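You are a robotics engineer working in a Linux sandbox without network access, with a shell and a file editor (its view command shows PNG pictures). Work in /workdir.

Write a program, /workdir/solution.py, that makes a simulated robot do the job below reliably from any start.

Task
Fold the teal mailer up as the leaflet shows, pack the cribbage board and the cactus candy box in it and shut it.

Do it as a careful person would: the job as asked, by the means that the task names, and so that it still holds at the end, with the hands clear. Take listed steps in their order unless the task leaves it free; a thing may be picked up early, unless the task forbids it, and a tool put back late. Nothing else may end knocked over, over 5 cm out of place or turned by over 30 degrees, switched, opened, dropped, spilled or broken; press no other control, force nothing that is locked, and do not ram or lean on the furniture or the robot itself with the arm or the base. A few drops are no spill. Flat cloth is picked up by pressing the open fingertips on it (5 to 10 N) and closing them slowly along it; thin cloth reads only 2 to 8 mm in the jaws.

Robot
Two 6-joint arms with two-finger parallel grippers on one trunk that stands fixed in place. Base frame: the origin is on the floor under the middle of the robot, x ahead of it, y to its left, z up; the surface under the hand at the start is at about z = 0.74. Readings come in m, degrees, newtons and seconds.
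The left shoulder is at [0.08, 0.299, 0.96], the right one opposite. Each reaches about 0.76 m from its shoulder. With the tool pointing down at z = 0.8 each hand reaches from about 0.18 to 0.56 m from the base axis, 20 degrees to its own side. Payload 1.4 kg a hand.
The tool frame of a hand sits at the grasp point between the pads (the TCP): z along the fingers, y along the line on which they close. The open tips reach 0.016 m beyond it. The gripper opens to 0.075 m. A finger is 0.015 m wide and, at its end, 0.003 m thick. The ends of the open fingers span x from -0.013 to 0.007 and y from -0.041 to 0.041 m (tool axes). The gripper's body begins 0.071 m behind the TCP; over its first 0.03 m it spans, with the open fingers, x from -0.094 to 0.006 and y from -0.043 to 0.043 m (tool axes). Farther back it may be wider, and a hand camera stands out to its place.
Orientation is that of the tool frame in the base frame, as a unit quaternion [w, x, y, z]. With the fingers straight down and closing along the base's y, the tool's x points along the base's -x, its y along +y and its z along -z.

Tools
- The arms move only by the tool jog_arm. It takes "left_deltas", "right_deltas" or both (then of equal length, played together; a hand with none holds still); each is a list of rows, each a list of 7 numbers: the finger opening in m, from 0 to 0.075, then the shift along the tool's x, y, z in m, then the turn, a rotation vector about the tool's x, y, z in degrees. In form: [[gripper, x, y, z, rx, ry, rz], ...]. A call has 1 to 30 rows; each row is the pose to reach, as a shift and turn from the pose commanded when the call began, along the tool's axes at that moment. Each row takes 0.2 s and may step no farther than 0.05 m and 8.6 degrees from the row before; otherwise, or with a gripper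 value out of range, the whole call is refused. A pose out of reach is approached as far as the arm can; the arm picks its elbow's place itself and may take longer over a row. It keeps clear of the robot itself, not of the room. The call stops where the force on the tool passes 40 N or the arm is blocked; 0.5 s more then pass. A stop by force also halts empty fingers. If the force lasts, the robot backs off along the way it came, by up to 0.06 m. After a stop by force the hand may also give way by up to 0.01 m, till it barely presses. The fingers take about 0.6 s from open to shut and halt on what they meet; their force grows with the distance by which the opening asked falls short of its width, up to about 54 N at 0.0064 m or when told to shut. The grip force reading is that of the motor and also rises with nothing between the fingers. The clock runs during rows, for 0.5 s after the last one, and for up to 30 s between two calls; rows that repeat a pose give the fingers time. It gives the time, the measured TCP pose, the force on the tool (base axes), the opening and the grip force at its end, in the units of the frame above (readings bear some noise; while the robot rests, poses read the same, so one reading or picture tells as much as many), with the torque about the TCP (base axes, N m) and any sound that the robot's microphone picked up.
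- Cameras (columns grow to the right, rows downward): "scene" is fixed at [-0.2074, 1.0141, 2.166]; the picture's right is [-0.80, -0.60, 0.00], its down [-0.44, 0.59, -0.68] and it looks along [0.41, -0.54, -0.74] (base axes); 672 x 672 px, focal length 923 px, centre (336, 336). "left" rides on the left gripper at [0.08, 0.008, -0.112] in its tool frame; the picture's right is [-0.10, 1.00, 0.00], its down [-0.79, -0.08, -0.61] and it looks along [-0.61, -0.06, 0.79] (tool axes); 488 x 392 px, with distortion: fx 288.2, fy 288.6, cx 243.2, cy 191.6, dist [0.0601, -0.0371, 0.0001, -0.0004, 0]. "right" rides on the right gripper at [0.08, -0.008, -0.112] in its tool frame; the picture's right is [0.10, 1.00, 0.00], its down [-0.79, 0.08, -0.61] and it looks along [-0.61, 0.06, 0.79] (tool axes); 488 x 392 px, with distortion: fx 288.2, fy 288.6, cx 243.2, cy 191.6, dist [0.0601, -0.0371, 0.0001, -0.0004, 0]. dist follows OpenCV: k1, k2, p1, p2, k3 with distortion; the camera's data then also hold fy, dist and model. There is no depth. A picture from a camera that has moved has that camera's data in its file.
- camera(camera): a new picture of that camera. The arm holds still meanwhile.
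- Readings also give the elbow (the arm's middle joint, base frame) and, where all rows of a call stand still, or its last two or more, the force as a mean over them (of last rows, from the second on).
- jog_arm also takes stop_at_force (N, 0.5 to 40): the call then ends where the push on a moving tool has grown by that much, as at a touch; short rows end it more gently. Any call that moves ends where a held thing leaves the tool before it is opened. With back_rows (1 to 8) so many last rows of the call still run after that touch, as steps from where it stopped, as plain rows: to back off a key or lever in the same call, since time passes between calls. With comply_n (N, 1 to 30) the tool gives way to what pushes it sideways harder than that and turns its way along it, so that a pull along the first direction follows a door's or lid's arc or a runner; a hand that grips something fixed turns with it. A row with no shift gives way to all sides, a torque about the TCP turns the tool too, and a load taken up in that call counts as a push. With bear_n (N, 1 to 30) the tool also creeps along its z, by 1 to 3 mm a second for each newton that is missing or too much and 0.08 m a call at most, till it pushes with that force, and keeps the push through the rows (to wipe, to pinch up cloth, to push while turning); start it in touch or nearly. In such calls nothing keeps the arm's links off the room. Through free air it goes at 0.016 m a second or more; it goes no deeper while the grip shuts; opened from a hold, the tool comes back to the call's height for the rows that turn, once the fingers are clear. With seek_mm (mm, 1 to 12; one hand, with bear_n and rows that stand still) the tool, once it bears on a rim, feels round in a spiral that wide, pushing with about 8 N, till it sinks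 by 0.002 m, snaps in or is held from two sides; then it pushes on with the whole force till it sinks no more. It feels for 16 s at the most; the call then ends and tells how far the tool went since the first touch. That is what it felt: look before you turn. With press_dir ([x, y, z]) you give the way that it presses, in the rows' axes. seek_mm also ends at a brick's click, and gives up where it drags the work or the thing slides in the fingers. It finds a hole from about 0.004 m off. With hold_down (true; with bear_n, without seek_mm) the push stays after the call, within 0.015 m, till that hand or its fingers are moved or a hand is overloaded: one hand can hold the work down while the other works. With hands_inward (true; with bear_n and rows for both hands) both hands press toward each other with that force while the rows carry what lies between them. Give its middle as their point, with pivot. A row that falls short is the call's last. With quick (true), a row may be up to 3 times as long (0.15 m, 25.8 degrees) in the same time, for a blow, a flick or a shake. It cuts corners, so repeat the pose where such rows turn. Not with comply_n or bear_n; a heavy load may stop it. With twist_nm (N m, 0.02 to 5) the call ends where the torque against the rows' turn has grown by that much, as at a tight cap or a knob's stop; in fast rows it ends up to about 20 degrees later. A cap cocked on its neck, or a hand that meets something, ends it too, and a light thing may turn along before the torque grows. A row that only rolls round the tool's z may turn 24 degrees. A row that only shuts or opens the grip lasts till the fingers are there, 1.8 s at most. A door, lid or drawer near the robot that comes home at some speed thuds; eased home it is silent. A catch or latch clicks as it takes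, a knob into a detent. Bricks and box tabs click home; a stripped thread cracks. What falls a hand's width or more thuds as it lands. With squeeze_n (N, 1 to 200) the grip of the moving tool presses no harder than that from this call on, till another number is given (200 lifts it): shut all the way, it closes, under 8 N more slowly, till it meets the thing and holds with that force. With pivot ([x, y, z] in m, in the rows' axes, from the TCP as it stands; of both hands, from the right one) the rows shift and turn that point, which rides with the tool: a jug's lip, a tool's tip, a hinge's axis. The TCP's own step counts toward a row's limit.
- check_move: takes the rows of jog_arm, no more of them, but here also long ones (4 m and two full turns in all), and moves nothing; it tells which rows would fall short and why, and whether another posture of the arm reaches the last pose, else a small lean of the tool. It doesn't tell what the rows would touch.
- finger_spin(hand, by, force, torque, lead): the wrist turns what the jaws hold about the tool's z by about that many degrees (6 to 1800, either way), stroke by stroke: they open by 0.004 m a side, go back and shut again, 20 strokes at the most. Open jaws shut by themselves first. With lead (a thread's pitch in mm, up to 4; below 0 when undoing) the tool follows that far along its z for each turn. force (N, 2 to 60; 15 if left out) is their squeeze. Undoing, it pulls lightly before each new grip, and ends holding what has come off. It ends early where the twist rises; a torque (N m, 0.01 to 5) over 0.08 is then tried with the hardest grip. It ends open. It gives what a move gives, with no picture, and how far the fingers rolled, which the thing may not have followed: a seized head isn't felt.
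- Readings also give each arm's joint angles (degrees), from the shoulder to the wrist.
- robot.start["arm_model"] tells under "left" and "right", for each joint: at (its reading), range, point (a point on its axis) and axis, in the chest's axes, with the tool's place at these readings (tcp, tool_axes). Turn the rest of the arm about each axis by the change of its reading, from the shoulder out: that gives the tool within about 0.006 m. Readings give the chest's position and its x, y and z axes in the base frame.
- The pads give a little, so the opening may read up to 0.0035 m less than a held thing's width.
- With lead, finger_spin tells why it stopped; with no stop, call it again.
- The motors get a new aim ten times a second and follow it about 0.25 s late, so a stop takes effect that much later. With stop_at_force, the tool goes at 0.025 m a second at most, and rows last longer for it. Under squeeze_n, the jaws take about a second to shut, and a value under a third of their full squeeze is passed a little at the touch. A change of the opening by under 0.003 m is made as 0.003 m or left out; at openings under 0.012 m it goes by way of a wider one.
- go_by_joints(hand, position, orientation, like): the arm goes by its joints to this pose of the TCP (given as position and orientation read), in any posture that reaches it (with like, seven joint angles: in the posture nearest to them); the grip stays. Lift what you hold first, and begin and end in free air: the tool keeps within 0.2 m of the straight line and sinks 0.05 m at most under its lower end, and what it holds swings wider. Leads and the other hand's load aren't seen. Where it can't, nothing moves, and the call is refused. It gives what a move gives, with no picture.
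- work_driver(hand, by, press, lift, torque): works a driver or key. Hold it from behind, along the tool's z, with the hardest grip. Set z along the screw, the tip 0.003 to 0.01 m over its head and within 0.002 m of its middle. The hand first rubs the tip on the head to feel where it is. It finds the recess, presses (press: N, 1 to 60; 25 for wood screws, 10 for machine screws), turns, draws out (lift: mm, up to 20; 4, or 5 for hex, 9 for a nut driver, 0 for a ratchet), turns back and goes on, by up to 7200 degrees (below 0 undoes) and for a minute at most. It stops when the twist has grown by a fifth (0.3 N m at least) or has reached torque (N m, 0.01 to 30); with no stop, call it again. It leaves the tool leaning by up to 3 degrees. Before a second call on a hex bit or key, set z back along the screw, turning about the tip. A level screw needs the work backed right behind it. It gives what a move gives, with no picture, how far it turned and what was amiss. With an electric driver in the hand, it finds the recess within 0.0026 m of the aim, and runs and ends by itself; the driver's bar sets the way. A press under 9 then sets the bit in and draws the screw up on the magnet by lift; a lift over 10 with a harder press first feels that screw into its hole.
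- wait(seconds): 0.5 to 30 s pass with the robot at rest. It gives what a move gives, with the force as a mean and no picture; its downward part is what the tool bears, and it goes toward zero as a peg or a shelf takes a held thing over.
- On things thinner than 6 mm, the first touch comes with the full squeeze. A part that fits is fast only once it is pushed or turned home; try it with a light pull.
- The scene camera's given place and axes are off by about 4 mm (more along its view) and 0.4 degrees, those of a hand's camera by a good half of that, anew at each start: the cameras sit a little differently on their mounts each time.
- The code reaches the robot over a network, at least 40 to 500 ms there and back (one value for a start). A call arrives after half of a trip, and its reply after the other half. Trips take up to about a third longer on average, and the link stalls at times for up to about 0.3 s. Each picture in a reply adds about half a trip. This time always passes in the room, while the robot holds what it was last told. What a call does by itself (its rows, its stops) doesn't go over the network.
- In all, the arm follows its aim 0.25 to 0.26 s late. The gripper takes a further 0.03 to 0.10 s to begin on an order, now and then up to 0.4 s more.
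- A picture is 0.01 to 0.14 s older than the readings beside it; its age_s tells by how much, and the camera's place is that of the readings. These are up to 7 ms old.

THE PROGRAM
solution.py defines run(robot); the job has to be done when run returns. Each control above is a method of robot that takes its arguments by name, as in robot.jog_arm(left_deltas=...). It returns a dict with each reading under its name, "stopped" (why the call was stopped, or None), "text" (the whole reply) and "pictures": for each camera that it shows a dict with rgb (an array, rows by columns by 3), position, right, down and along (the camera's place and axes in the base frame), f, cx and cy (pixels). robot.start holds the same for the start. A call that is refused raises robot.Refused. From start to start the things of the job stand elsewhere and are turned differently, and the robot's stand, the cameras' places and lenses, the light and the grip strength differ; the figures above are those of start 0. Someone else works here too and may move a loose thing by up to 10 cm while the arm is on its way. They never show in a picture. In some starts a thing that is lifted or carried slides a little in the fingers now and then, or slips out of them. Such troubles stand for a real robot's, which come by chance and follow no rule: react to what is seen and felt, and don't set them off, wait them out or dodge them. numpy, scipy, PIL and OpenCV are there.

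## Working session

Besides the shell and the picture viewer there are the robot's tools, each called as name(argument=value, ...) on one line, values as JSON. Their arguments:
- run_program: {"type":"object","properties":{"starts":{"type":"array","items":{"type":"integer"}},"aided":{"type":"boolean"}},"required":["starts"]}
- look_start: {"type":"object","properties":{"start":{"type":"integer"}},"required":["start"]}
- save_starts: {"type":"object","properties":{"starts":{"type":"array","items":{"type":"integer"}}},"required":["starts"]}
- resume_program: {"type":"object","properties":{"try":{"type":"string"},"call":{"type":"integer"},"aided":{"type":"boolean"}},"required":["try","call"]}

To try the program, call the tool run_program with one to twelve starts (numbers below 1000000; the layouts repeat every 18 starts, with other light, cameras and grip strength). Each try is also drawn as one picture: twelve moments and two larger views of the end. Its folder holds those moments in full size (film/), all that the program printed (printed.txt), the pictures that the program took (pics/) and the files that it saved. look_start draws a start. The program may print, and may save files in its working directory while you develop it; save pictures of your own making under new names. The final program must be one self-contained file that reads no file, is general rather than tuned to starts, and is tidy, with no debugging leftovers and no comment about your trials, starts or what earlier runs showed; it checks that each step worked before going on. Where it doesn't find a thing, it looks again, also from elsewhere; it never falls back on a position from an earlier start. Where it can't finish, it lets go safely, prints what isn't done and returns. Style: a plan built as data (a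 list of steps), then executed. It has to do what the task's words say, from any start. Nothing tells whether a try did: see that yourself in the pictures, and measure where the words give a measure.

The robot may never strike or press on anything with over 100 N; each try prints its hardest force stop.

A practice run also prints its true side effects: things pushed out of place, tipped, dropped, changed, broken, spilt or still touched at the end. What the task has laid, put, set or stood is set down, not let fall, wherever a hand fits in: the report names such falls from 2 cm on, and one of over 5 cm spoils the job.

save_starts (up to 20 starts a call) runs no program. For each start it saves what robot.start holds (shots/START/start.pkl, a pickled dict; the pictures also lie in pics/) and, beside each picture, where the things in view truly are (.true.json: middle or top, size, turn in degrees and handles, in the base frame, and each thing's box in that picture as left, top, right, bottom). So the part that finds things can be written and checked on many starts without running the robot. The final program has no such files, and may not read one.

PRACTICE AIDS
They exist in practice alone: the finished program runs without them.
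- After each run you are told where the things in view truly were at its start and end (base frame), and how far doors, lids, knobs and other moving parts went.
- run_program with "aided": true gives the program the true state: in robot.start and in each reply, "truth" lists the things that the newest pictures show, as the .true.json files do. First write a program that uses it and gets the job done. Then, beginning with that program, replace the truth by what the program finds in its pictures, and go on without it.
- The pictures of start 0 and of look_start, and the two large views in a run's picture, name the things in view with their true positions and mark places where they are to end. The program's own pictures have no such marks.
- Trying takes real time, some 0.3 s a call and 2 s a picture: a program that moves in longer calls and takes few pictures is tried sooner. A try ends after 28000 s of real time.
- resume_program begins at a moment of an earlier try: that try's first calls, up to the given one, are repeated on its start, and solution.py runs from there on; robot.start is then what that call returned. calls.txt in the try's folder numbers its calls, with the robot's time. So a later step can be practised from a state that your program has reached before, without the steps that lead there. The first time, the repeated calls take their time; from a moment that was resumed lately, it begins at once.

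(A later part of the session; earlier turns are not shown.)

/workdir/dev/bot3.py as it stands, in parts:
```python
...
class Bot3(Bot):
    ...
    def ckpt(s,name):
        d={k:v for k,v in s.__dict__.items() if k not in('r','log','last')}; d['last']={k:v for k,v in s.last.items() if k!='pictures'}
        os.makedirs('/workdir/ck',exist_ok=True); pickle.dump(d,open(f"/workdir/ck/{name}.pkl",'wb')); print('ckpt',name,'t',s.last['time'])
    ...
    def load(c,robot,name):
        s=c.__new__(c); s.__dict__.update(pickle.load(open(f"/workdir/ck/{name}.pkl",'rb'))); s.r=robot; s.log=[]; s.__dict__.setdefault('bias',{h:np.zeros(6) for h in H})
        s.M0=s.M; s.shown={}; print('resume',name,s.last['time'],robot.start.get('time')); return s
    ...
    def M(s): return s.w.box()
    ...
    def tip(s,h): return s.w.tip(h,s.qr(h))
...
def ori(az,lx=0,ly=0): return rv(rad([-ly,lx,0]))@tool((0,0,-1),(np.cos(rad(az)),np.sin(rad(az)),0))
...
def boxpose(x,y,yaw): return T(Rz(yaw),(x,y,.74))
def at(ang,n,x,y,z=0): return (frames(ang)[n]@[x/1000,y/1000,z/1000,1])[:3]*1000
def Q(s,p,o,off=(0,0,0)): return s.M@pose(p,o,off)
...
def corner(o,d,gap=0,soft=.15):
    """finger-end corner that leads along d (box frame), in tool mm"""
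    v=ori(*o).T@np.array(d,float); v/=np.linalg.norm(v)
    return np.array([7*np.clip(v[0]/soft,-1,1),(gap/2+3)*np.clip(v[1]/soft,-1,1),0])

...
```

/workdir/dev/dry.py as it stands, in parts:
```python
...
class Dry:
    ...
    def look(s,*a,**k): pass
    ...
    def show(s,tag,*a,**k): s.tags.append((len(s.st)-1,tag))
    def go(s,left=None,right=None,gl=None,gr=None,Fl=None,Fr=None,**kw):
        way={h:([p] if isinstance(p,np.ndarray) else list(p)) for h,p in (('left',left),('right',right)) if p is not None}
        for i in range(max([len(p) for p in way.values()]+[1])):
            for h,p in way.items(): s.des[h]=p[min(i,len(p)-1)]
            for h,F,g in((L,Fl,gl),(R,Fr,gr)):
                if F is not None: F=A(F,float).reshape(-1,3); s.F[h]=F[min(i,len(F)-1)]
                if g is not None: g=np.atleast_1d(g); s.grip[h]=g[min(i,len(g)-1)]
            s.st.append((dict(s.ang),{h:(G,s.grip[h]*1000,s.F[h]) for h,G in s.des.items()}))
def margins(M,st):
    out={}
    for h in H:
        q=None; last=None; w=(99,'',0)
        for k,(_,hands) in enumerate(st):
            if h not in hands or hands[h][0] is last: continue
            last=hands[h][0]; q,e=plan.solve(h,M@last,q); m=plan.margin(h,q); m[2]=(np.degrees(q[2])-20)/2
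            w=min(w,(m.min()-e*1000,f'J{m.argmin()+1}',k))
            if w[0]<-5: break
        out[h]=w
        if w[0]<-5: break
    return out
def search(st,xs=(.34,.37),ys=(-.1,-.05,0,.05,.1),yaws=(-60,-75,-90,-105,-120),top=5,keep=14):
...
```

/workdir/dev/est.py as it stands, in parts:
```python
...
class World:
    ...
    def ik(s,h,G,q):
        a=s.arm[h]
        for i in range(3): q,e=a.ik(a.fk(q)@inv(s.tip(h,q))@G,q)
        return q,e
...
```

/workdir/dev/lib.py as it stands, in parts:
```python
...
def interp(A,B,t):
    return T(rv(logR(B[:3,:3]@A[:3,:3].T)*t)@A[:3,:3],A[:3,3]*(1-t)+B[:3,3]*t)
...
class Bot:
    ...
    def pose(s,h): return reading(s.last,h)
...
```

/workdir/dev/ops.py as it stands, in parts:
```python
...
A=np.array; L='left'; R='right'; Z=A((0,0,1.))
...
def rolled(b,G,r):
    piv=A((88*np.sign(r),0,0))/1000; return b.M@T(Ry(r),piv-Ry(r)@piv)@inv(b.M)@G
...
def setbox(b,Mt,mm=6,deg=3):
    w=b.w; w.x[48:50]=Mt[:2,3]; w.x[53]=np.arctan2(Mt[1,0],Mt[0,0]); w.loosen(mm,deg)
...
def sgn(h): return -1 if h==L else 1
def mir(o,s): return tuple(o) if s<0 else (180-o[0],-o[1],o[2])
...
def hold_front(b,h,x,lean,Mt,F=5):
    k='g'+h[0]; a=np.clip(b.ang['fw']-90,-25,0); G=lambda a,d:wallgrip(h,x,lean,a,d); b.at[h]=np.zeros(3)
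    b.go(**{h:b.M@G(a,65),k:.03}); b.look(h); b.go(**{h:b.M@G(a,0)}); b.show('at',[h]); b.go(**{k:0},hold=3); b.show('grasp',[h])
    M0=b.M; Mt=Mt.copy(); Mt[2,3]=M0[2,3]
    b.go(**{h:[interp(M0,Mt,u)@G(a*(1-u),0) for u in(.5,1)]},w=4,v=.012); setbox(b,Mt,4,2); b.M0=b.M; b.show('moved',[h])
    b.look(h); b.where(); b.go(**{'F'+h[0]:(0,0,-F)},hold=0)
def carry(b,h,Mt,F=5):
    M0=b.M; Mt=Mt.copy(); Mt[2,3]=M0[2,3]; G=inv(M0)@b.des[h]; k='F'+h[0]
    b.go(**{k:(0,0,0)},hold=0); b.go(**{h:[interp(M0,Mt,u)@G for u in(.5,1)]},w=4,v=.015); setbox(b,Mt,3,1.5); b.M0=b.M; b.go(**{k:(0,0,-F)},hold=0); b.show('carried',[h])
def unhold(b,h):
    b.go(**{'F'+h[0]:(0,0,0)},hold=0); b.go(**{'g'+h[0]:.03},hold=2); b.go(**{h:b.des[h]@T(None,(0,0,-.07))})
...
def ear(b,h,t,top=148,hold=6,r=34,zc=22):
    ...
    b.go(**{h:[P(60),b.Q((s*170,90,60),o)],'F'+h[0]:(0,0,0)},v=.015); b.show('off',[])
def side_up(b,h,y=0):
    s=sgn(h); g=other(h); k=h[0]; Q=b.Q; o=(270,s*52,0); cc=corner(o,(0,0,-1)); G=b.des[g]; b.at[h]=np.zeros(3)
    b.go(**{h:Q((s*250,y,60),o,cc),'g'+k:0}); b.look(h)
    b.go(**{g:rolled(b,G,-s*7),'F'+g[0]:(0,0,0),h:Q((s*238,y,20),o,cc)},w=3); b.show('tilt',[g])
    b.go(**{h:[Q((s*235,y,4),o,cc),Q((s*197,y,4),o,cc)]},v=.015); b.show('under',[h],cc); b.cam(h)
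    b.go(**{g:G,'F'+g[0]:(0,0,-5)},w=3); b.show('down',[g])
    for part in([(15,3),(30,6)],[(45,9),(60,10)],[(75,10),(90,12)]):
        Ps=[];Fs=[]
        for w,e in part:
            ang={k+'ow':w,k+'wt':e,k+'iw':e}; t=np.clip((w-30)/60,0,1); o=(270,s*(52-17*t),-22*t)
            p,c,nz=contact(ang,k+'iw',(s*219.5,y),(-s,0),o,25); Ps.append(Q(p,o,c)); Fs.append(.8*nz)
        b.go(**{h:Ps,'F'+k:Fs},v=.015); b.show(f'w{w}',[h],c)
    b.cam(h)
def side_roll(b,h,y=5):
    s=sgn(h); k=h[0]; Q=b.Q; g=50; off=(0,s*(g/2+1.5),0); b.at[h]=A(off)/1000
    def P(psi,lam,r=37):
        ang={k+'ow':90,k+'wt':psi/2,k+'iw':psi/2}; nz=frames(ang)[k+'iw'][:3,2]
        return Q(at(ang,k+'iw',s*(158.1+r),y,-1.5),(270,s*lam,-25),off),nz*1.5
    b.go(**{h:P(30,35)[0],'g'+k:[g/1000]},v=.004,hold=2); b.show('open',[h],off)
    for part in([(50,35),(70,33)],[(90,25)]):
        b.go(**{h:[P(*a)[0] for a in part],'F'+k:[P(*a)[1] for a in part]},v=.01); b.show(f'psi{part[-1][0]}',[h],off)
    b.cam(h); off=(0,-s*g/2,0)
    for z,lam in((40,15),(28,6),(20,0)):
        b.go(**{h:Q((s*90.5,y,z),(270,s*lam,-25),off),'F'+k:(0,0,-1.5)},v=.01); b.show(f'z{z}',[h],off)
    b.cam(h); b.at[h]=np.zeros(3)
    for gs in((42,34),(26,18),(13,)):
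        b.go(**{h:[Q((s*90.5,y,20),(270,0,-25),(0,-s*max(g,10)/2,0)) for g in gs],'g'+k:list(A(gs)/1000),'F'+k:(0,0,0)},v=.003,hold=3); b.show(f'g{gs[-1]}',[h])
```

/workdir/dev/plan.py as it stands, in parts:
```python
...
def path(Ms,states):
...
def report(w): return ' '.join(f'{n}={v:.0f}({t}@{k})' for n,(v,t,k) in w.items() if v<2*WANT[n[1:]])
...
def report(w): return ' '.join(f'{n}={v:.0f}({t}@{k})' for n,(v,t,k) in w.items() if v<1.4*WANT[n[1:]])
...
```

```bash
cd /workdir
cat > solution.py <<'E'
import sys; sys.path.insert(0,'/workdir/dev')
from ops import *
@guarded
def run(robot):
    b=Bot3.load(robot,'k'); Q=b.Q
    G=b.des[R]; dn=lambda d,y=0,r=0:T(None,(0,0,-d/1000))@G@T(Rx(r))
    def sh(t): b.show(t,[R]); print('     ',{n:b.ang[n] for n in('row','rwt','riw','bw')})
    b.go(right=dn(-8),gr=.016,hold=3); sh('g16')
    b.go(gr=.0103,hold=4); sh('g10')
    b.go(right=dn(10),v=.003,hold=2); sh('down')
    b.go(right=dn(-5),v=.005,hold=2); sh('up')
    b.go(right=dn(-5),gr=.014,hold=3); b.go(gr=.0095,hold=4); sh('g9.5')
    b.go(right=dn(10),v=.003,hold=2); sh('down')
    unhold(b,L); o=(250,-62,-5)
    b.go(left=Q((-20,15,130),o),gl=0); b.look(L); b.go(left=Q((55,36,85),o)); b.cam(L); b.go(left=Q((83,38,74),o),v=.008); b.show('over'); b.cam(L)
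    for F in(4,8,12):
        b.go(left=Q((83,38,68),o),Fl=(0,0,-F),v=.003,hold=2); b.show('press',[L]); sh('')
    b.cam(L); b.go(left=Q((40,36,100),o),Fl=(0,0,0)); b.go(left=Q((-100,0,130),o)); b.go(gr=.025,hold=3); sh('open')
E
cat > dev/t1.py <<'E'
from dry import *
ang=dict(fw=90,bw=78,rfe=90,rbe=90,lfe=90,lbe=90,row=90,rwt=60,riw=120)
for o in((250,-62,-5),(270,-65,0),(270,-70,0),(290,-70,0),(180,-70,0),(350,-60,0)):
  for y in(30,38):
    print(o,y,plan.report(plan.path([boxpose(.343,.073,-90)],[(ang,dict(left=(pose((83,y,70),o),0,(0,0,-8)),right=(pose((85,5,10),(270,0,-25)),10,(0,0,0))))])[1]))
E
cd dev; OMP_NUM_THREADS=1 python3 t1.py
```

```text
(250, -62, -5) 30 lcard=-1(f+1/l@0) larm=-40(tf@0) rcard=0(f-2/row@0) hands=1(hh@0)
(250, -62, -5) 38 lcard=-1(body/tf@0) larm=-34(tf@0) rcard=0(f-2/row@0) hands=1(hh@0)
(270, -65, 0) 30 lcard=-1(body/l@0) larm=-18(tf@0) rcard=0(f-2/row@0) hands=0(hh@0)
(270, -65, 0) 38 lcard=-1(body/l@0) larm=-10(tf@0) rcard=0(f-2/row@0) hands=2(hh@0)
(270, -70, 0) 30 lcard=-1(rail/l@0) larm=-19(tf@0) rcard=0(f-2/row@0) hands=1(hh@0)
(270, -70, 0) 38 lcard=-2(f-1/l@0) larm=-11(tf@0) rcard=0(f-2/row@0) hands=2(hh@0)
(290, -70, 0) 30 lcard=-1(body/l@0) larm=-18(l@0) rcard=0(f-2/row@0) hands=1(hh@0)
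(290, -70, 0) 38 lcard=-2(f+1/l@0) larm=-10(l@0) rcard=0(f-2/row@0) hands=1(hh@0)
(180, -70, 0) 30 lcard=-1(cam/lbe@0) larm=-13(tf@0) rcard=0(f-2/row@0) hands=-15(hL-aR@0)
(180, -70, 0) 38 lcard=-1(cam/lbe@0) larm=-20(tf@0) rcard=0(f-2/row@0) hands=-14(hL-aR@0)
(350, -60, 0) 30 lcard=-1(rail/l@0) ljoint=-4(J6@0) larm=-38(llw@0) rcard=0(f-2/row@0) hands=-33(hL-aR@0)
(350, -60, 0) 38 lcard=-1(rail/l@0) ljoint=-1(J6@0) larm=-37(llw@0) rcard=0(f-2/row@0) hands=-26(hL-aR@0)
```

```bash
cd /workdir; cat > solution.py <<'E'
import sys; sys.path.insert(0,'/workdir/dev')
from ops import *
@guarded
def run(robot):
    b=Bot3.load(robot,'k'); Q=b.Q
    G=b.des[R]; dn=lambda d,y=0,r=0:T(None,(0,0,-d/1000))@G@T(Rx(r))
    def sh(t): b.show(t,[R]); print('     ',*[f'{n}={b.ang[n]}' for n in('row','rwt','riw','bw')])
    b.go(right=dn(-8),gr=.016,hold=3); sh('g16')
    b.go(gr=.0103,hold=4); sh('g10')
    b.go(right=dn(10),v=.003,hold=2); sh('down')
    b.go(right=dn(-5),v=.005,hold=2); sh('up')
    b.go(right=dn(-5),gr=.014,hold=3); b.go(gr=.0095,hold=4); sh('g9.5')
    b.go(right=dn(10),v=.003,hold=2); sh('down')
    b.go(right=dn(-25),gr=.014,hold=3); b.go(gr=.0095,hold=4); sh('high')
    b.go(right=dn(-10),v=.003,hold=2); sh('down')
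    b.go(right=dn(-5),gr=.014,hold=3); b.go(gr=.003,hold=4); sh('hard')
    b.go(right=dn(-5,0,8),Tr=(0,-.5,0),w=2,hold=2); sh('roll+')
    b.go(right=dn(-5,0,-8),Tr=(0,.5,0),w=2,hold=2); sh('roll-')
    b.go(right=dn(-5),Tr=(0,0,0)); b.go(gr=.025,hold=3); sh('open'); b.cam(L)
E
```

```text
(no output)
```

resume_program(try="056_start11", call=225, aided=true)

```text
start 11: the program ran to its end; ended at 444 s after 18 calls; force stops 0; side effects: prize box front is still touched; prize box right inner is still touched; picture: runs/058_start11/film.png
truly, at the start (base frame, m): teal mailer middle [0.408, 0.015, 0.741], turned -99.0 degrees; cribbage board middle [0.529, 0.264, 0.748], turned 51.0 degrees; teal mailer inside top [0.412, 0.014, 0.743], turned -99.0 degrees; cactus candy box middle [0.23, -0.163, 0.749], turned 91.0 degrees; teal mailer right front ear middle [0.31, -0.079, 0.741], turned to -0.0 degrees (shut 90.0, open 0.0); teal mailer right outer wall middle [0.389, -0.104, 0.741], turned to -0.0 degrees (shut 90.0, open 0.0); teal mailer right wall top middle [0.383, -0.138, 0.741], turned to -0.0 degrees (shut 90.0, open 0.0); teal mailer right inner wall middle [0.378, -0.172, 0.741], turned to -0.0 degrees (shut 90.0, open 0.0); teal mailer front wall middle [0.326, 0.028, 0.741], turned to 0.0 degrees (shut 90.0, open 0.0); teal mailer right back ear middle [0.471, -0.104, 0.741], turned to 0.0 degrees (shut 90.0, open 0.0); teal mailer back wall middle [0.49, 0.001, 0.741], turned to -0.0 degrees (shut 90.0, open 0.0); teal mailer left front ear middle [0.344, 0.134, 0.741], turned to -0.0 degrees (shut 90.0, open 0.0); teal mailer right lid wing middle [0.554, -0.11, 0.741], turned to 0.0 degrees (shut 90.0, open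 0.0); teal mailer left outer wall middle [0.427, 0.133, 0.741], turned to -0.0 degrees (shut 90.0, open 0.0); teal mailer lid middle [0.57, -0.011, 0.741], turned to -0.0 degrees (shut 90.0, open 0.0); teal mailer left back ear middle [0.505, 0.108, 0.741], turned to 0.0 degrees (shut 90.0, open 0.0)
truly, at the end (base frame, m): teal mailer middle [0.345, 0.073, 0.745], turned -90.0 degrees; cactus candy box middle [0.23, -0.163, 0.749], turned 91.0 degrees; teal mailer right outer wall middle [0.345, -0.017, 0.773], turned to 89.7 degrees (shut 90.0, open 0.0); teal mailer right inner wall middle [0.345, -0.005, 0.779], turned to 112.5 degrees (shut 90.0, open 0.0); teal mailer right front ear middle [0.316, -0.013, 0.772], turned to 89.5 degrees (shut 90.0, open 0.0); teal mailer right wall top middle [0.345, -0.015, 0.807], turned to 55.1 degrees (shut 90.0, open 0.0); teal mailer right back ear middle [0.38, -0.013, 0.775], turned to 89.4 degrees (shut 90.0, open 0.0); teal mailer left front ear middle [0.316, 0.157, 0.778], turned to 89.4 degrees (shut 90.0, open 0.0); teal mailer front wall middle [0.293, 0.071, 0.776], turned to 90.1 degrees (shut 90.0, open 0.0); teal mailer left outer wall middle [0.344, 0.193, 0.75], turned to 0.8 degrees (shut 90.0, open 0.0); teal mailer left back ear middle [0.379, 0.159, 0.782], turned to 85.0 degrees (shut 90.0, open 0.0); teal mailer back wall middle [0.402, 0.072, 0.776], turned to 79.3 degrees (shut 90.0, open 0.0); teal mailer right lid wing middle [0.419, -0.031, 0.852], turned to -0.6 degrees (shut 90.0, open 0.0); teal mailer lid middle [0.418, 0.069, 0.855], turned to -0.5 degrees (shut 90.0, open 0.0); teal mailer left lid wing middle [0.417, 0.169, 0.859], turned to 1.1 degrees (shut 90.0, open 0.0); teal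 mailer tuck flap middle [0.433, 0.066, 0.932], turned to 0.2 degrees (shut 90.0, open 0.0)
truly, parts that move: teal mailer right front ear turns from 90 (shut) to 0 (open) degrees: -0 at the start, -0 to 90 on the way, 89.5 at the end; teal mailer right outer wall turns from 90 (shut) to 0 (open) degrees: -0 at the start, -0 to 90.4 on the way, 89.7 at the end; teal mailer right wall top turns from 90 (shut) to 0 (open) degrees: -0 at the start, -0 to 60.8 on the way, 55.1 at the end; teal mailer right inner wall turns from 90 (shut) to 0 (open) degrees: -0 at the start, -0 to 121.7 on the way, 112.5 at the end; teal mailer front wall turns from 90 (shut) to 0 (open) degrees: 0 at the start, 0 to 91.1 on the way, 90.1 at the end; teal mailer right back ear turns from 90 (shut) to 0 (open) degrees: 0 at the start, 0 to 90 on the way, 89.4 at the end; teal mailer back wall turns from 90 (shut) to 0 (open) degrees: -0 at the start, -0 to 79.3 on the way, 79.3 at the end; teal mailer left front ear turns from 90 (shut) to 0 (open) degrees: -0 at the start, -0 to 89.5 on the way, 89.4 at the end
resume k 412.8 412.9
g16 |r[84.2 2.5 25.4] e[0.2 -2.4 -2.6] F[-1 0 -2] g16.2/3 |M[1 -4 4] 1 t1 bw=78 fw=90 lbe=85 lfe=90 rbe=89 rfe=90 riw=112 row=90 rwt=59
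      row=89.7 rwt=58.9 riw=112.2 bw=77.7
   ! {'stopped in row 2 (right hand)': 'the held thing left the tool; the commanded pose is now the measured one'}
g10 |r[86.9 1.4 26.4] e[2.9 -3.6 -1.6] F[-1 -0 -1] g10.1/4 |M[1 -5 4] 1 t1 riw=121 rwt=57
      row=89.7 rwt=58.9 riw=112.2 bw=77.7
down |r[83.3 4.7 19.3] e[-0.7 -0.3 9.3] F[-0 -0 5] g10.1/4 |M[-4 -3 2] 1 t0 
      row=90.4 rwt=57.9 riw=120.3 bw=78.3
up |r[83.9 4.4 21.1] e[-0.1 -0.6 -3.9] F[-0 -0 0] g9.8/3 rwt=58
      row=90.4 rwt=58.2 riw=120.1 bw=78.5
g9.5 |r[86.0 3.9 22.8] e[2.0 -1.1 -2.2] F[-0 -1 -0] g10.1/2 |M[0 -3 3] 1 t1 
      row=90.2 rwt=56.3 riw=118.5 bw=78.6
down |r[83.4 5.9 14.9] e[-0.6 0.9 4.9] F[-1 -0 3] g9.8/1 
      row=90.4 rwt=58.9 riw=119.7 bw=78.8
high |r[91.4 1.2 35.9] e[7.4 -3.7 -9.1] F[-1 -0 -3] g9.2/6 |M[6 -4 7] 1 t2 
      row=90.1 rwt=54.7 riw=117.9 bw=78.9
down |r[88.8 2.4 32.8] e[4.7 -2.6 2.8] F[-1 -0 3] g9.2/5 |M[3 -4 5] 1 t2 
      row=90.4 rwt=59.6 riw=119.6 bw=79.0
hard |r[84.6 5.8 24.9] e[0.6 0.8 -0.1] F[1 -1 2] g8.4/44 
      row=90.1 rwt=55.8 riw=116.9 bw=79.0
roll+ |r[83.7 6.6 33.2] e[-0.3 1.6 8.2] F[7 -3 5] g9.2/49 |M[-1 -1 6] 2 t3 low=3 riw=119 rwt=61
      row=90.4 rwt=60.8 riw=118.9 bw=79.2
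roll- |r[81.4 6.9 24.7] e[-2.6 1.9 -0.3] F[-3 1 7] g9.2/48 |M[-4 0 5] -0 t2 low=1 riw=121 rwt=59
      row=90.4 rwt=58.8 riw=120.7 bw=79.2
open |r[81.4 7.1 24.5] e[-2.6 2.1 -0.5] F[-1 0 1] g25.2/0 |M[-4 0 5] 1 t2 riw=113 rwt=55
      row=90.4 rwt=60.1 riw=119.5 bw=79.3
```

```bash
cd /workdir; python3 - <<'E'
s=open('dev/ops.py').read()
s=s.replace("def side_up(b,h,y=0):","def flap_under(b,h,y=0):")
s=s.replace("""b.show('down',[g])
""","""b.show('down',[g])
def flap_up(b,h,y=0):
    s=sgn(h); k=h[0]; Q=b.Q
""")
s+='''
def press_ear(b,h,F=7,r=19,o=(180,-22,-28)):
    s=sgn(h); k=h[0]; o=mir(o,s); c=A((0,corner(o,(0,0,-1))[1],0)); b.at[h]=np.zeros(3)
    P=lambda a,dz=0:b.Q(at(dict(b.ang,bw=a),k+'be',s*(85+r),111.7,1.5)+dz*Z,o,c); a=b.ang['bw']
    b.go(**{h:P(a,35),'g'+k:0}); b.look(h); b.go(**{h:P(a,0)},v=.006,hold=0,free=False); b.go(**{'F'+k:(0,0,-3)},hold=1); b.show('on',[h])
    b.go(**{h:P(93),'F'+k:(0,-1,-F)},v=.004,hold=2); b.show('pressed',[h]); b.cam(h)
'''
open('dev/ops.py','w').write(s)
E
cat > dev/t1.py <<'E'
from dry import *
for o in((180,-22,-28),(180,-28,-22),(180,-15,-30)):
  b=Dry(dict(fw=84,bw=90,rfe=90,rbe=90,lfe=90,lbe=90)); press_ear(b,L,o=o); flap_up(b,R); side_roll(b,R)
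  print(o,plan.report(plan.path([boxpose(.345,.07,-90)],b.st)[1]))
E
cat > solution.py <<'E'
import sys; sys.path.insert(0,'/workdir/dev')
from ops import *
@guarded
def run(robot):
    b=Bot3.load(robot,'j'); Q=b.Q
    flap_under(b,R); unhold(b,L); press_ear(b,L); flap_up(b,R); side_roll(b,R); b.cam(L); b.ckpt('k2')
    b.go(gr=.009,hold=3); b.show('g9',[R]); b.go(gr=.005,hold=3); b.show('g5',[R]); b.go(gr=.025,hold=3); b.show('g25',[R])
E
cd dev; OMP_NUM_THREADS=1 python3 t1.py
```

```text
(180, -22, -28) rcard=-1(f-2/rlw@14) rarm=-5(tf@21) hands=15(hL-aR@16)
(180, -28, -22) lcard=9(rail/llw@1) rcard=-1(f-2/rlw@14) rarm=-5(tf@21) hands=26(hL-aR@16)
(180, -15, -30) rcard=-1(f-2/rlw@14) rarm=-5(tf@21) hands=-4(aa@16)
```

```bash
cd /workdir; python3 - <<'E'
s=open('dev/ops.py').read()
a=s.index('def side_roll'); e=s.index('def press_ear')
s=s[:a]+s[a:e].replace('y=5)','y=-3,ly=-32)').replace(',-25)',',ly)')+s[e:]
s=s.replace("o=(270,s*(52-17*t),-22*t)","o=(270,s*(52-17*t),-28*t)").replace("def flap_up(b,h,y=0)","def flap_up(b,h,y=-8)").replace("def flap_under(b,h,y=0)","def flap_under(b,h,y=-8)").replace("o=(180,-22,-28)","o=(180,-32,-22)")
open('dev/ops.py','w').write(s)
E
cat > dev/t1.py <<'E'
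from dry import *
for o in((180,-32,-22),(180,-36,-26)):
 for p in((.345,.07,-90),(.37,.07,-90),(.37,0,-90)):
  b=Dry(dict(fw=84,bw=90,rfe=90,rbe=90,lfe=90,lbe=90)); press_ear(b,L,o=o); flap_up(b,R); side_roll(b,R)
  print(o,p,plan.report(plan.path([boxpose(*p)],b.st)[1]))
print(b.tags)
E
cd dev; OMP_NUM_THREADS=1 python3 t1.py
```

```text
(180, -32, -22) (0.345, 0.07, -90) lcard=9(rail/llw@1) rcard=5(f-1/rfe@16) rshelf=33(@14)
(180, -32, -22) (0.37, 0.07, -90) lcard=9(rail/llw@1) rcard=5(f-1/rfe@16) rarm=27(tf@21)
(180, -32, -22) (0.37, 0, -90) lcard=9(rail/llw@1) rcard=5(f-1/rfe@16) rstand=28(@4) rarm=22(tf@21)
(180, -36, -26) (0.345, 0.07, -90) lcard=15(rail/llw@1) rcard=5(f-1/rfe@16) rshelf=33(@14)
(180, -36, -26) (0.37, 0.07, -90) lcard=15(rail/llw@1) rcard=5(f-1/rfe@16) rarm=27(tf@21)
(180, -36, -26) (0.37, 0, -90) lcard=15(rail/llw@1) rcard=5(f-1/rfe@16) rstand=28(@4) rarm=22(tf@21)
[(2, 'on'), (3, 'pressed'), (5, 'w30'), (7, 'w60'), (9, 'w90'), (10, 'open'), (12, 'psi70'), (13, 'psi90'), (14, 'z40'), (15, 'z28'), (16, 'z20'), (18, 'g34'), (20, 'g18'), (21, 'g13')]
```

resume_program(try="054_start11", call=201, aided=true)

```text
start 11: the program ran to its end; ended at 429 s after 34 calls; force stops 0; side effects: none; picture: runs/059_start11/film.png
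truly, at the start (base frame, m): teal mailer middle [0.408, 0.015, 0.741], turned -99.0 degrees; cribbage board middle [0.529, 0.264, 0.748], turned 51.0 degrees; teal mailer inside top [0.412, 0.014, 0.743], turned -99.0 degrees; cactus candy box middle [0.23, -0.163, 0.749], turned 91.0 degrees; teal mailer right front ear middle [0.31, -0.079, 0.741], turned to -0.0 degrees (shut 90.0, open 0.0); teal mailer right outer wall middle [0.389, -0.104, 0.741], turned to -0.0 degrees (shut 90.0, open 0.0); teal mailer right wall top middle [0.383, -0.138, 0.741], turned to -0.0 degrees (shut 90.0, open 0.0); teal mailer right inner wall middle [0.378, -0.172, 0.741], turned to -0.0 degrees (shut 90.0, open 0.0); teal mailer front wall middle [0.326, 0.028, 0.741], turned to 0.0 degrees (shut 90.0, open 0.0); teal mailer right back ear middle [0.471, -0.104, 0.741], turned to 0.0 degrees (shut 90.0, open 0.0); teal mailer back wall middle [0.49, 0.001, 0.741], turned to -0.0 degrees (shut 90.0, open 0.0); teal mailer left front ear middle [0.344, 0.134, 0.741], turned to -0.0 degrees (shut 90.0, open 0.0); teal mailer right lid wing middle [0.554, -0.11, 0.741], turned to 0.0 degrees (shut 90.0, open 0.0); teal mailer left outer wall middle [0.427, 0.133, 0.741], turned to -0.0 degrees (shut 90.0, open 0.0); teal mailer lid middle [0.57, -0.011, 0.741], turned to -0.0 degrees (shut 90.0, open 0.0); teal mailer left back ear middle [0.505, 0.108, 0.741], turned to 0.0 degrees (shut 90.0, open 0.0)
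truly, at the end (base frame, m): teal mailer middle [0.345, 0.239, 0.742], turned -89.0 degrees; cactus candy box middle [0.23, -0.163, 0.749], turned 91.0 degrees; teal mailer right front ear middle [0.313, 0.149, 0.774], turned to 78.6 degrees (shut 90.0, open 0.0); teal mailer right back ear middle [0.385, 0.152, 0.777], turned to 81.5 degrees (shut 90.0, open 0.0); teal mailer right inner wall middle [0.348, 0.05, 0.742], turned to 0.9 degrees (shut 90.0, open 0.0); teal mailer right outer wall middle [0.347, 0.119, 0.742], turned to -0.1 degrees (shut 90.0, open 0.0); teal mailer front wall middle [0.289, 0.238, 0.772], turned to 82.8 degrees (shut 90.0, open 0.0); teal mailer back wall middle [0.405, 0.24, 0.772], turned to 73.9 degrees (shut 90.0, open 0.0); teal mailer right wall top middle [0.347, 0.084, 0.742], turned to 0.7 degrees (shut 90.0, open 0.0); teal mailer right lid wing middle [0.43, 0.14, 0.85], turned to -0.6 degrees (shut 90.0, open 0.0); teal mailer lid middle [0.428, 0.241, 0.85], turned to -0.5 degrees (shut 90.0, open 0.0); teal mailer tuck flap middle [0.45, 0.241, 0.924], turned to 0.2 degrees (shut 90.0, open 0.0); teal mailer left lid wing middle [0.426, 0.341, 0.85], turned to 1.1 degrees (shut 90.0, open 0.0)
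truly, parts that move: teal mailer right front ear turns from 90 (shut) to 0 (open) degrees: -0 at the start, -0 to 86.8 on the way, 78.6 at the end; teal mailer right outer wall turns from 90 (shut) to 0 (open) degrees: -0 at the start, -0.1 to 11.1 on the way, -0.1 at the end; teal mailer right wall top turns from 90 (shut) to 0 (open) degrees: -0 at the start, -0 to 6.2 on the way, 0.7 at the end; teal mailer right inner wall turns from 90 (shut) to 0 (open) degrees: -0 at the start, -0 to 5.7 on the way, 0.9 at the end; teal mailer front wall turns from 90 (shut) to 0 (open) degrees: 0 at the start, 0 to 90.7 on the way, 82.8 at the end; teal mailer right back ear turns from 90 (shut) to 0 (open) degrees: 0 at the start, 0 to 81.6 on the way, 81.5 at the end; teal mailer back wall turns from 90 (shut) to 0 (open) degrees: -0 at the start, -0 to 77.1 on the way, 73.9 at the end; teal mailer left front ear turns from 90 (shut) to 0 (open) degrees: -0 at the start, -0 to 89.5 on the way, 88.5 at the end
resume j 383.9 384.4
  look30 r 300/382 chi3 [1.0 0.2 0.3] 
tilt |l[-50.7 -50.5 37.0] e[-1.5 -1.9 -0.7] F[-0 0 -0] g2.2/53 |M[-2 2 14] 1 t7 bw=77 fw=90 lbe=85 lfe=90 low=6 rfe=87
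under |r[197.7 -8.6 3.9] e[0.7 -0.6 -0.1] F[1 -1 -1] |M[-2 2 14] 1 t7 rbe=82
down |l[-52.3 -52.6 30.2] e[-7.4 -3.9 -2.5] F[-3 -1 3] g2.2/53 |M[-8 1 2] 2 t0 low=1 riw=4 row=8 rwt=5
  look31 l 91/370 chi28 [0.0 0.0 0.0] BAD
on |l[-90.2 37.4 56.3] e[-3.3 -12.3 -9.2] F[-1 0 0] |M[-13 1 4] 2 t2 fw=84 riw=2 row=4 rwt=3
pressed |l[-97.3 -3.1 37.0] e[-10.3 -35.3 -24.7] F[-0 1 1] |M[-14 -0 4] 2 t2 lbe=78
w30 |r[174.1 -8.6 61.9] e[-2.3 -0.6 1.6] F[0 1 -0] |M[-32 -5 25] 4 t11 liw=2 low=5 lwt=2
w60 |r[128.7 -8.0 101.4] e[-1.3 0.0 3.4] F[1 1 -0] |M[-75 -2 39] 3 t15 bw=75
w90 |r[75.8 -8.8 104.5] e[2.3 -0.8 -0.6] F[1 -0 -1] |M[-121 -2 28] 3 t13 low=8 riw=6 row=11 rwt=6
open |r[70.8 -4.5 99.1] e[0.1 -1.5 -5.5] F[-1 -1 1] g50.4/0 |M[-134 -3 25] 3 t12 
psi70 |r[54.7 -6.6 75.9] e[4.0 -3.6 -9.6] F[1 -2 -0] g50.4/0 |M[-156 -3 21] 3 t10 low=5 rfe=80 row=7 rwt=5
psi90 |r[53.8 -8.3 62.1] e[7.3 -5.3 -10.2] F[0 -1 -0] g50.4/0 |M[-161 -3 18] 2 t8 riw=4
z40 |r[98.8 -8.8 33.3] e[8.3 -5.8 -6.7] F[1 -1 0] g50.4/0 |M[-171 -5 10] 2 t4 low=4 row=4
z28 |r[94.0 -6.7 24.0] e[3.5 -3.7 -4.0] F[-0 0 0] g50.4/0 |M[-171 -3 2] 2 t0 low=0 riw=1 row=-0 rwt=1
z20 |r[93.2 -7.8 16.9] e[2.7 -4.8 -3.1] F[2 -0 0] g50.4/0 |M[-171 -3 2] 2 t0 
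g34 |r[73.3 -4.4 18.9] e[-0.2 -1.4 -1.1] F[-1 0 0] g34.4/0 |M[-171 -3 2] 2 t0 
g18 |r[80.0 -2.9 21.0] e[-1.5 0.1 1.0] F[-1 0 0] g18.5/0 |M[-171 -3 2] 2 t0 
g13 |r[84.1 -2.8 20.1] e[0.1 0.2 0.1] F[-0 0 -1] g13.4/0 |M[-171 -3 2] 2 t0 
ckpt k2 t 423.7
g9 |r[84.3 -3.3 19.6] e[0.3 -0.3 -0.4] F[-1 0 0] g9.0/0 |M[-171 -3 2] 2 t0 
g5 |r[85.1 -3.2 19.6] e[1.1 -0.2 -0.4] F[-1 1 -1] g5.0/0 |M[-171 -3 2] 2 t0 
g25 |r[85.2 -3.3 19.8] e[1.2 -0.3 -0.2] F[-1 0 -0] g25.2/0 |M[-171 -3 2] 2 t0
```

```bash
cd /workdir
cat >> dev/ops.py <<'E'
def eargrip(s,th,d=0): return T(Rx(th-90)@Ry(s*30)@ori(0 if s<0 else 180),at(dict(bw=th),'bw',s*109,51.5+37,1.5)/1000)@T(None,(0,0,-d/1000))
def hold_ear(b,h,Mt,F=5,to=91):
    s=sgn(h); k='g'+h[0]; E=lambda *a:eargrip(s,*a); th=b.ang['bw']; b.at[h]=np.zeros(3)
    b.go(**{h:b.M@E(th,55),k:.03}); b.look(h); b.go(**{h:b.M@E(th)},v=.015); b.show('at',[h]); b.go(**{k:0},hold=3); b.show('grasp',[h])
    M0=b.M; Mt=Mt.copy(); Mt[2,3]=M0[2,3]
    b.go(**{h:[interp(M0,Mt,u)@E(th+(to-th)*u) for u in(.25,.5,.75,1)]},w=4,v=.012); setbox(b,Mt,4,2); b.M0=b.M; b.go(**{'F'+h[0]:(0,0,-F)},hold=0); b.show('moved',[h])
E
cat > dev/t1.py <<'E'
from dry import *
b=Dry(dict(fw=84,bw=90,rfe=90,rbe=90),left=eargrip(-1,91)); b.go(left=eargrip(-1,70,55)); b.go(left=eargrip(-1,91)); flap_under(b,R); flap_up(b,R); side_roll(b,R)
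search(b.st,xs=(.345,),ys=(-.05,0,.05,.1),yaws=(-75,-90,-105))
E
cd dev; OMP_NUM_THREADS=1 python3 t1.py
```

```text
(0.345, 0.05, -90) l19(J4@0) r36(J5@5) rshelf=33(@17) rarm=28(tf@24)
(0.345, 0, -90) l16(J6@6) r36(J5@8) rshelf=33(@17) rarm=24(tf@24)
(0.345, 0.1, -90) l14(J4@0) r36(J5@2) rshelf=33(@17)
(0.345, -0.05, -90) l7(J6@6) r28(J4@2) rshelf=33(@17) rarm=20(tf@24)
(0.345, 0.1, -75) l21(J6@6) r31(J4@2) rstand=-42(@4) rarm=19(tf@24)
```

```bash
cd /workdir; cat > solution.py <<'E'
import sys; sys.path.insert(0,'/workdir/dev')
from ops import *
@guarded
def run(robot):
    b=Bot3.load(robot,'h'); Q=b.Q; b.M0=b.M; b.shown={}
    b.go(right=T(ori(270),(.33,-.30,.90)),left=Q((-150,-40,110),(180,-30,0)))
    hold_front(b,L,55,33,boxpose(.35,-.04,-98))
    ear(b,R,1); b.go(right=Q((230,-20,100),(230,30,-10))); carry(b,L,boxpose(.36,-.03,-78)); ear(b,R,-1); b.go(right=Q((230,0,100),(270,40,0)))
    carry(b,L,boxpose(.345,.05,-90)); b.look(R); unhold(b,L); b.go(left=Q((-170,0,110),(270,-30,0))); b.cam('scene'); b.ckpt('j2')
    hold_ear(b,L,boxpose(.345,.05,-90))
    flap_under(b,R); flap_up(b,R); side_roll(b,R); b.cam(L); b.ckpt('k2')
    b.go(gr=.009,hold=3); b.show('g9',[R]); b.go(gr=.005,hold=3); b.show('g5',[R]); b.go(gr=.025,hold=3); b.show('g25',[R])
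E
```

```text
(no output)
```

resume_program(try="048_start11", call=127, aided=true)

```text
start 11: the program ran to its end; ended at 243 s after 0 calls; force stops 0; side effects: none; picture: runs/060_start11/film.png
truly, at the start (base frame, m): teal mailer middle [0.408, 0.015, 0.741], turned -99.0 degrees; cribbage board middle [0.529, 0.264, 0.748], turned 51.0 degrees; teal mailer inside top [0.412, 0.014, 0.743], turned -99.0 degrees; cactus candy box middle [0.23, -0.163, 0.749], turned 91.0 degrees; teal mailer right front ear middle [0.31, -0.079, 0.741], turned to -0.0 degrees (shut 90.0, open 0.0); teal mailer right outer wall middle [0.389, -0.104, 0.741], turned to -0.0 degrees (shut 90.0, open 0.0); teal mailer right wall top middle [0.383, -0.138, 0.741], turned to -0.0 degrees (shut 90.0, open 0.0); teal mailer right inner wall middle [0.378, -0.172, 0.741], turned to -0.0 degrees (shut 90.0, open 0.0); teal mailer front wall middle [0.326, 0.028, 0.741], turned to 0.0 degrees (shut 90.0, open 0.0); teal mailer right back ear middle [0.471, -0.104, 0.741], turned to 0.0 degrees (shut 90.0, open 0.0); teal mailer back wall middle [0.49, 0.001, 0.741], turned to -0.0 degrees (shut 90.0, open 0.0); teal mailer left front ear middle [0.344, 0.134, 0.741], turned to -0.0 degrees (shut 90.0, open 0.0); teal mailer right lid wing middle [0.554, -0.11, 0.741], turned to 0.0 degrees (shut 90.0, open 0.0); teal mailer left outer wall middle [0.427, 0.133, 0.741], turned to -0.0 degrees (shut 90.0, open 0.0); teal mailer lid middle [0.57, -0.011, 0.741], turned to -0.0 degrees (shut 90.0, open 0.0); teal mailer left back ear middle [0.505, 0.108, 0.741], turned to 0.0 degrees (shut 90.0, open 0.0)
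truly, at the end (base frame, m): teal mailer middle [0.373, 0.016, 0.741], turned -92.0 degrees; cribbage board middle [0.336, 0.454, 0.748], turned -1.0 degrees; cactus candy box middle [0.23, -0.163, 0.749], turned 91.0 degrees; teal mailer left lid wing middle [0.445, 0.114, 0.853], turned to 1.3 degrees (shut 90.0, open 0.0); teal mailer left back ear middle [0.432, 0.122, 0.771], turned to 1.2 degrees (shut 90.0, open 0.0); teal mailer left wall top middle [0.377, 0.171, 0.742], turned to 1.2 degrees (shut 90.0, open 0.0); teal mailer left inner wall middle [0.378, 0.204, 0.744], turned to 1.0 degrees (shut 90.0, open 0.0); teal mailer left outer wall middle [0.376, 0.136, 0.742], turned to 0.5 degrees (shut 90.0, open 0.0); teal mailer left front ear middle [0.32, 0.125, 0.771], turned to -1.1 degrees (shut 90.0, open 0.0); teal mailer lid middle [0.442, 0.014, 0.853], turned to 0.0 degrees (shut 90.0, open 0.0); teal mailer right front ear middle [0.314, -0.09, 0.771], turned to -1.3 degrees (shut 90.0, open 0.0); teal mailer right inner wall middle [0.367, -0.173, 0.743], turned to 0.7 degrees (shut 90.0, open 0.0); teal mailer back wall middle [0.429, 0.014, 0.773], turned to 80.8 degrees (shut 90.0, open 0.0); teal mailer right wall top middle [0.368, -0.139, 0.742], turned to 0.8 degrees (shut 90.0, open 0.0); teal mailer right lid wing middle [0.439, -0.086, 0.853], turned to 1.0 degrees (shut 90.0, open 0.0); teal mailer right outer wall middle [0.369, -0.104, 0.742], turned to 0.4 degrees (shut 90.0, open 0.0)
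truly, parts that move: teal mailer right front ear turns from 90 (shut) to 0 (open) degrees: -0 at the start, -1.3 to -0 on the way, -1.3 at the end; teal mailer right outer wall turns from 90 (shut) to 0 (open) degrees: -0 at the start, -0 to 0.4 on the way, 0.4 at the end; teal mailer right wall top turns from 90 (shut) to 0 (open) degrees: -0 at the start, -0 to 0.8 on the way, 0.8 at the end; teal mailer right inner wall turns from 90 (shut) to 0 (open) degrees: -0 at the start, -0 to 0.7 on the way, 0.7 at the end; teal mailer front wall turns from 90 (shut) to 0 (open) degrees: 0 at the start, 0 to 0 on the way, 0 at the end; teal mailer right back ear turns from 90 (shut) to 0 (open) degrees: 0 at the start, 0 to 0 on the way, 0 at the end; teal mailer back wall turns from 90 (shut) to 0 (open) degrees: -0 at the start, -0 to 80.8 on the way, 80.8 at the end; teal mailer left front ear turns from 90 (shut) to 0 (open) degrees: -0 at the start, -1.1 to -0 on the way, -1.1 at the end
resume h 242.8 243.2
   IK fails left 0.583 [ 12. -17. 153.  41.  60. 118.]
ABORT
```

```bash
cd /workdir; cat >> dev/bot3.py <<'E'
def travel(s,gl=None,gr=None,**goal):
    """joint-space path to each hand's goal"""
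    way={}; Q1={}
    for h,G in goal.items():
        q,e=s.w.ik(h,G,s.arm[h].ik(G@inv(TIP))[0])
        if e>5e-3: print('   no IK',h,round(e,3),np.degrees(q).round()); raise Abort
        Q1[h]=q
    n=int(max(np.degrees(np.abs(Q1[h]-s.qd[h])).max() for h in goal)/15)+1
    for h in goal: way[h]=[s.w.tip(h,s.qd[h]+(Q1[h]-s.qd[h])*(i+1)/n) for i in range(n)]
    return s.go(**way,gl=gl,gr=gr,v=.04,w=8)
Bot3.travel=travel
E
python3 - <<'E'
s=open('/workdir/dev/dry.py').read()
s=s.replace("def margins","    def travel(s,**kw): s.go(**kw)\ndef margins")
open('/workdir/dev/dry.py','w').write(s)
s=open('/workdir/solution.py').read()
s=s.replace("b.go(right=T(","b.travel(right=T(").replace("b.go(left=Q((-170,0,110),(270,-30,0)))","b.travel(left=Q((-190,30,110),(330,-30,0)))")
open('/workdir/solution.py','w').write(s)
E
```

```text
(no output)
```

resume_program(try="048_start11", call=127, aided=true)

```text
start 11: the program ran to its end; ended at 369 s after 74 calls; force stops 0; side effects: prize box left back ear is still touched; picture: runs/061_start11/film.png
truly, at the start (base frame, m): teal mailer middle [0.408, 0.015, 0.741], turned -99.0 degrees; cribbage board middle [0.529, 0.264, 0.748], turned 51.0 degrees; teal mailer inside top [0.412, 0.014, 0.743], turned -99.0 degrees; cactus candy box middle [0.23, -0.163, 0.749], turned 91.0 degrees; teal mailer right front ear middle [0.31, -0.079, 0.741], turned to -0.0 degrees (shut 90.0, open 0.0); teal mailer right outer wall middle [0.389, -0.104, 0.741], turned to -0.0 degrees (shut 90.0, open 0.0); teal mailer right wall top middle [0.383, -0.138, 0.741], turned to -0.0 degrees (shut 90.0, open 0.0); teal mailer right inner wall middle [0.378, -0.172, 0.741], turned to -0.0 degrees (shut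 90.0, open 0.0); teal mailer front wall middle [0.326, 0.028, 0.741], turned to 0.0 degrees (shut 90.0, open 0.0); teal mailer right back ear middle [0.471, -0.104, 0.741], turned to 0.0 degrees (shut 90.0, open 0.0); teal mailer back wall middle [0.49, 0.001, 0.741], turned to -0.0 degrees (shut 90.0, open 0.0); teal mailer left front ear middle [0.344, 0.134, 0.741], turned to -0.0 degrees (shut 90.0, open 0.0); teal mailer right lid wing middle [0.554, -0.11, 0.741], turned to 0.0 degrees (shut 90.0, open 0.0); teal mailer left outer wall middle [0.427, 0.133, 0.741], turned to -0.0 degrees (shut 90.0, open 0.0); teal mailer lid middle [0.57, -0.011, 0.741], turned to -0.0 degrees (shut 90.0, open 0.0); teal mailer left back ear middle [0.505, 0.108, 0.741], turned to 0.0 degrees (shut 90.0, open 0.0)
truly, at the end (base frame, m): teal mailer middle [0.345, 0.054, 0.742], turned -90.0 degrees; cactus candy box middle [0.23, -0.163, 0.749], turned 91.0 degrees; teal mailer right front ear middle [0.313, -0.031, 0.774], turned to 89.5 degrees (shut 90.0, open 0.0); teal mailer left back ear middle [0.395, 0.162, 0.772], turned to 1.1 degrees (shut 90.0, open 0.0); teal mailer right outer wall middle [0.345, -0.034, 0.774], turned to 89.8 degrees (shut 90.0, open 0.0); teal mailer right inner wall middle [0.345, -0.027, 0.776], turned to 108.9 degrees (shut 90.0, open 0.0); teal mailer right wall top middle [0.345, -0.031, 0.806], turned to 69.6 degrees (shut 90.0, open 0.0); teal mailer left lid wing middle [0.395, 0.155, 0.854], turned to 1.1 degrees (shut 90.0, open 0.0); teal mailer left outer wall middle [0.345, 0.174, 0.742], turned to 0.6 degrees (shut 90.0, open 0.0); teal mailer left wall top middle [0.345, 0.209, 0.742], turned to 1.2 degrees (shut 90.0,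 open 0.0); teal mailer front wall middle [0.29, 0.054, 0.773], turned to 83.9 degrees (shut 90.0, open 0.0); teal mailer left inner wall middle [0.345, 0.243, 0.744], turned to 0.9 degrees (shut 90.0, open 0.0); teal mailer left front ear middle [0.29, 0.162, 0.771], turned to -1.0 degrees (shut 90.0, open 0.0); teal mailer right lid wing middle [0.396, -0.046, 0.855], turned to -1.5 degrees (shut 90.0, open 0.0); teal mailer back wall middle [0.396, 0.054, 0.773], turned to 91.0 degrees (shut 90.0, open 0.0); teal mailer lid middle [0.396, 0.055, 0.855], turned to -1.4 degrees (shut 90.0, open 0.0)
truly, parts that move: teal mailer right front ear turns from 90 (shut) to 0 (open) degrees: -0 at the start, -1.3 to 151.4 on the way, 89.5 at the end; teal mailer right outer wall turns from 90 (shut) to 0 (open) degrees: -0 at the start, -0 to 90.4 on the way, 89.8 at the end; teal mailer right wall top turns from 90 (shut) to 0 (open) degrees: -0 at the start, -0 to 94.5 on the way, 69.6 at the end; teal mailer right inner wall turns from 90 (shut) to 0 (open) degrees: -0 at the start, -0 to 109.7 on the way, 108.9 at the end; teal mailer front wall turns from 90 (shut) to 0 (open) degrees: 0 at the start, 0 to 90.7 on the way, 83.9 at the end; teal mailer right back ear turns from 90 (shut) to 0 (open) degrees: 0 at the start, -1.2 to 146.7 on the way, 89.5 at the end; teal mailer back wall turns from 90 (shut) to 0 (open) degrees: -0 at the start, -0 to 92.6 on the way, 91 at the end; teal mailer left front ear turns from 90 (shut) to 0 (open) degrees: -0 at the start, -1.1 to -0 on the way, -1 at the end
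-0 2] 1 t0 rfe=23
rfe100 |r[86.7 -17.7 20.6] e[-0.1 -2.6 0.2] F[1 -1 -0] |M[-4 1 2] 1 t0 rfe=97
rfe148 |r[58.2 -27.1 24.7] e[-0.9 -1.9 2.2] F[0 -0 0] |M[-4 1 1] 1 t0 rfe=151
held |r[57.9 -27.4 24.7] e[-1.2 -2.3 2.2] F[1 -0 -0] |M[-4 -0 1] 1 t0 
free |r[135.3 -28.6 84.5] e[-0.6 0.2 2.0] F[-0 -0 -0] |M[-4 -0 1] 1 t0 rfe=89
carried |l[-52.9 -57.5 31.7] e[-2.6 -3.2 -1.7] F[1 -0 2] g2.2/53 |M[2 -6 1] -0 t0 
  look24 r 285/318 chi6 [-3.3 10.0 -1.4] 
ckpt j2 t 325.1
  look25 l 99/126 chi2 [1.4 2.1 -0.3] 
at |l[-106.7 63.8 36.1] e[2.3 0.2 -0.3] F[-1 1 0] g30.2/0 |M[1 -6 1] -1 t0 fw=84
grasp |l[-106.7 63.8 36.0] e[2.3 0.2 -0.4] F[-1 1 1] g2.2/53 |M[1 -6 2] -1 t0 
moved |l[-109.2 48.8 36.8] e[-0.2 -2.0 -1.8] F[0 1 3] g2.2/53 |M[-1 -6 2] -0 t0 bw=90
  look26 r 295/345 chi8 [1.3 10.9 -0.0] 
tilt |l[-115.8 58.7 39.2] e[-2.5 3.9 3.4] F[1 -1 1] g2.2/53 |M[-2 6 14] 4 t6 lbe=-3 low=3 lwt=2
under |r[199.9 -10.9 5.2] e[2.9 -2.9 1.2] F[1 1 -1] |M[-2 7 14] 4 t6 
down |l[-111.5 57.5 36.5] e[-2.8 2.6 -2.1] F[-2 1 6] g2.2/53 |M[-1 6 2] 4 t0 low=1 riw=5 row=10 rwt=6
w30 |r[175.2 -11.6 58.7] e[-1.2 -3.6 -1.6] F[1 0 -1] |M[-2 5 2] 3 t1 bw=92 riw=9 row=28 rwt=10
w60 |r[128.8 -7.9 97.7] e[-1.1 0.1 -0.4] F[2 1 -1] |M[-2 4 3] 2 t1 lbe=-1 rbe=88 riw=5 row=63 rwt=6
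w90 |r[73.3 -6.4 103.2] e[-0.2 1.6 -1.8] F[1 0 0] |M[-6 -2 2] -2 t0 lbe=3 riw=6 row=90 rwt=8
open |r[65.2 -1.1 106.2] e[-5.5 1.9 1.6] F[0 -1 2] g50.1/0 |M[-10 -7 1] -5 t0 lbe=7 riw=12 rwt=14
psi70 |r[45.5 -0.1 88.0] e[-5.2 2.9 2.5] F[2 -1 3] g50.1/0 |M[-10 -7 1] -5 t0 rwt=49
psi90 |r[41.2 1.3 75.8] e[-5.3 4.3 3.5] F[1 -1 2] g50.1/0 |M[-10 -7 1] -5 t0 rwt=69
z40 |r[81.9 2.8 44.7] e[-8.6 5.8 4.7] F[1 -0 1] g50.1/0 |M[-10 -7 1] -5 t0 rwt=91
z28 |r[82.3 2.4 32.3] e[-8.2 5.4 4.3] F[1 -1 2] g50.1/1 |M[-10 -7 1] -5 t0 riw=34 rlw=-4
z20 |r[82.6 0.8 22.3] e[-7.9 3.8 2.3] F[1 -0 1] g50.1/1 |M[-10 -7 1] -5 t0 riw=44 rwt=94
g34 |r[66.3 0.8 22.0] e[-7.2 3.8 2.0] F[-2 1 -0] g33.9/1 |M[-10 -7 1] -5 t0 riw=58 rlw=-2
   ! {'stopped in row 6 (right hand)': 'the held thing left the tool; the commanded pose is now the measured one'}
g18 |r[80.9 -2.6 21.0] e[-0.6 0.4 1.0] F[-0 1 -1] g18.2/0 |M[-5 -0 2] -0 t0 lbe=1 riw=109 rwt=70
g13 |r[83.7 -5.7 18.9] e[-0.3 -2.7 -1.1] F[-1 1 1] g13.2/0 |M[-5 -0 2] -0 t0 
ckpt k2 t 363.6
g9 |r[83.3 -5.6 18.8] e[-0.7 -2.6 -1.2] F[-1 0 1] g9.2/6 |M[-4 -0 2] -0 t0 
g5 |r[83.4 -5.5 18.8] e[-0.6 -2.5 -1.2] F[-2 1 1] g8.7/32 |M[-4 -0 2] -0 t0 
g25 |r[83.5 -5.6 18.8] e[-0.5 -2.6 -1.2] F[-1 2 0] g24.6/0 |M[-4 -0 2] -0 t0
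```

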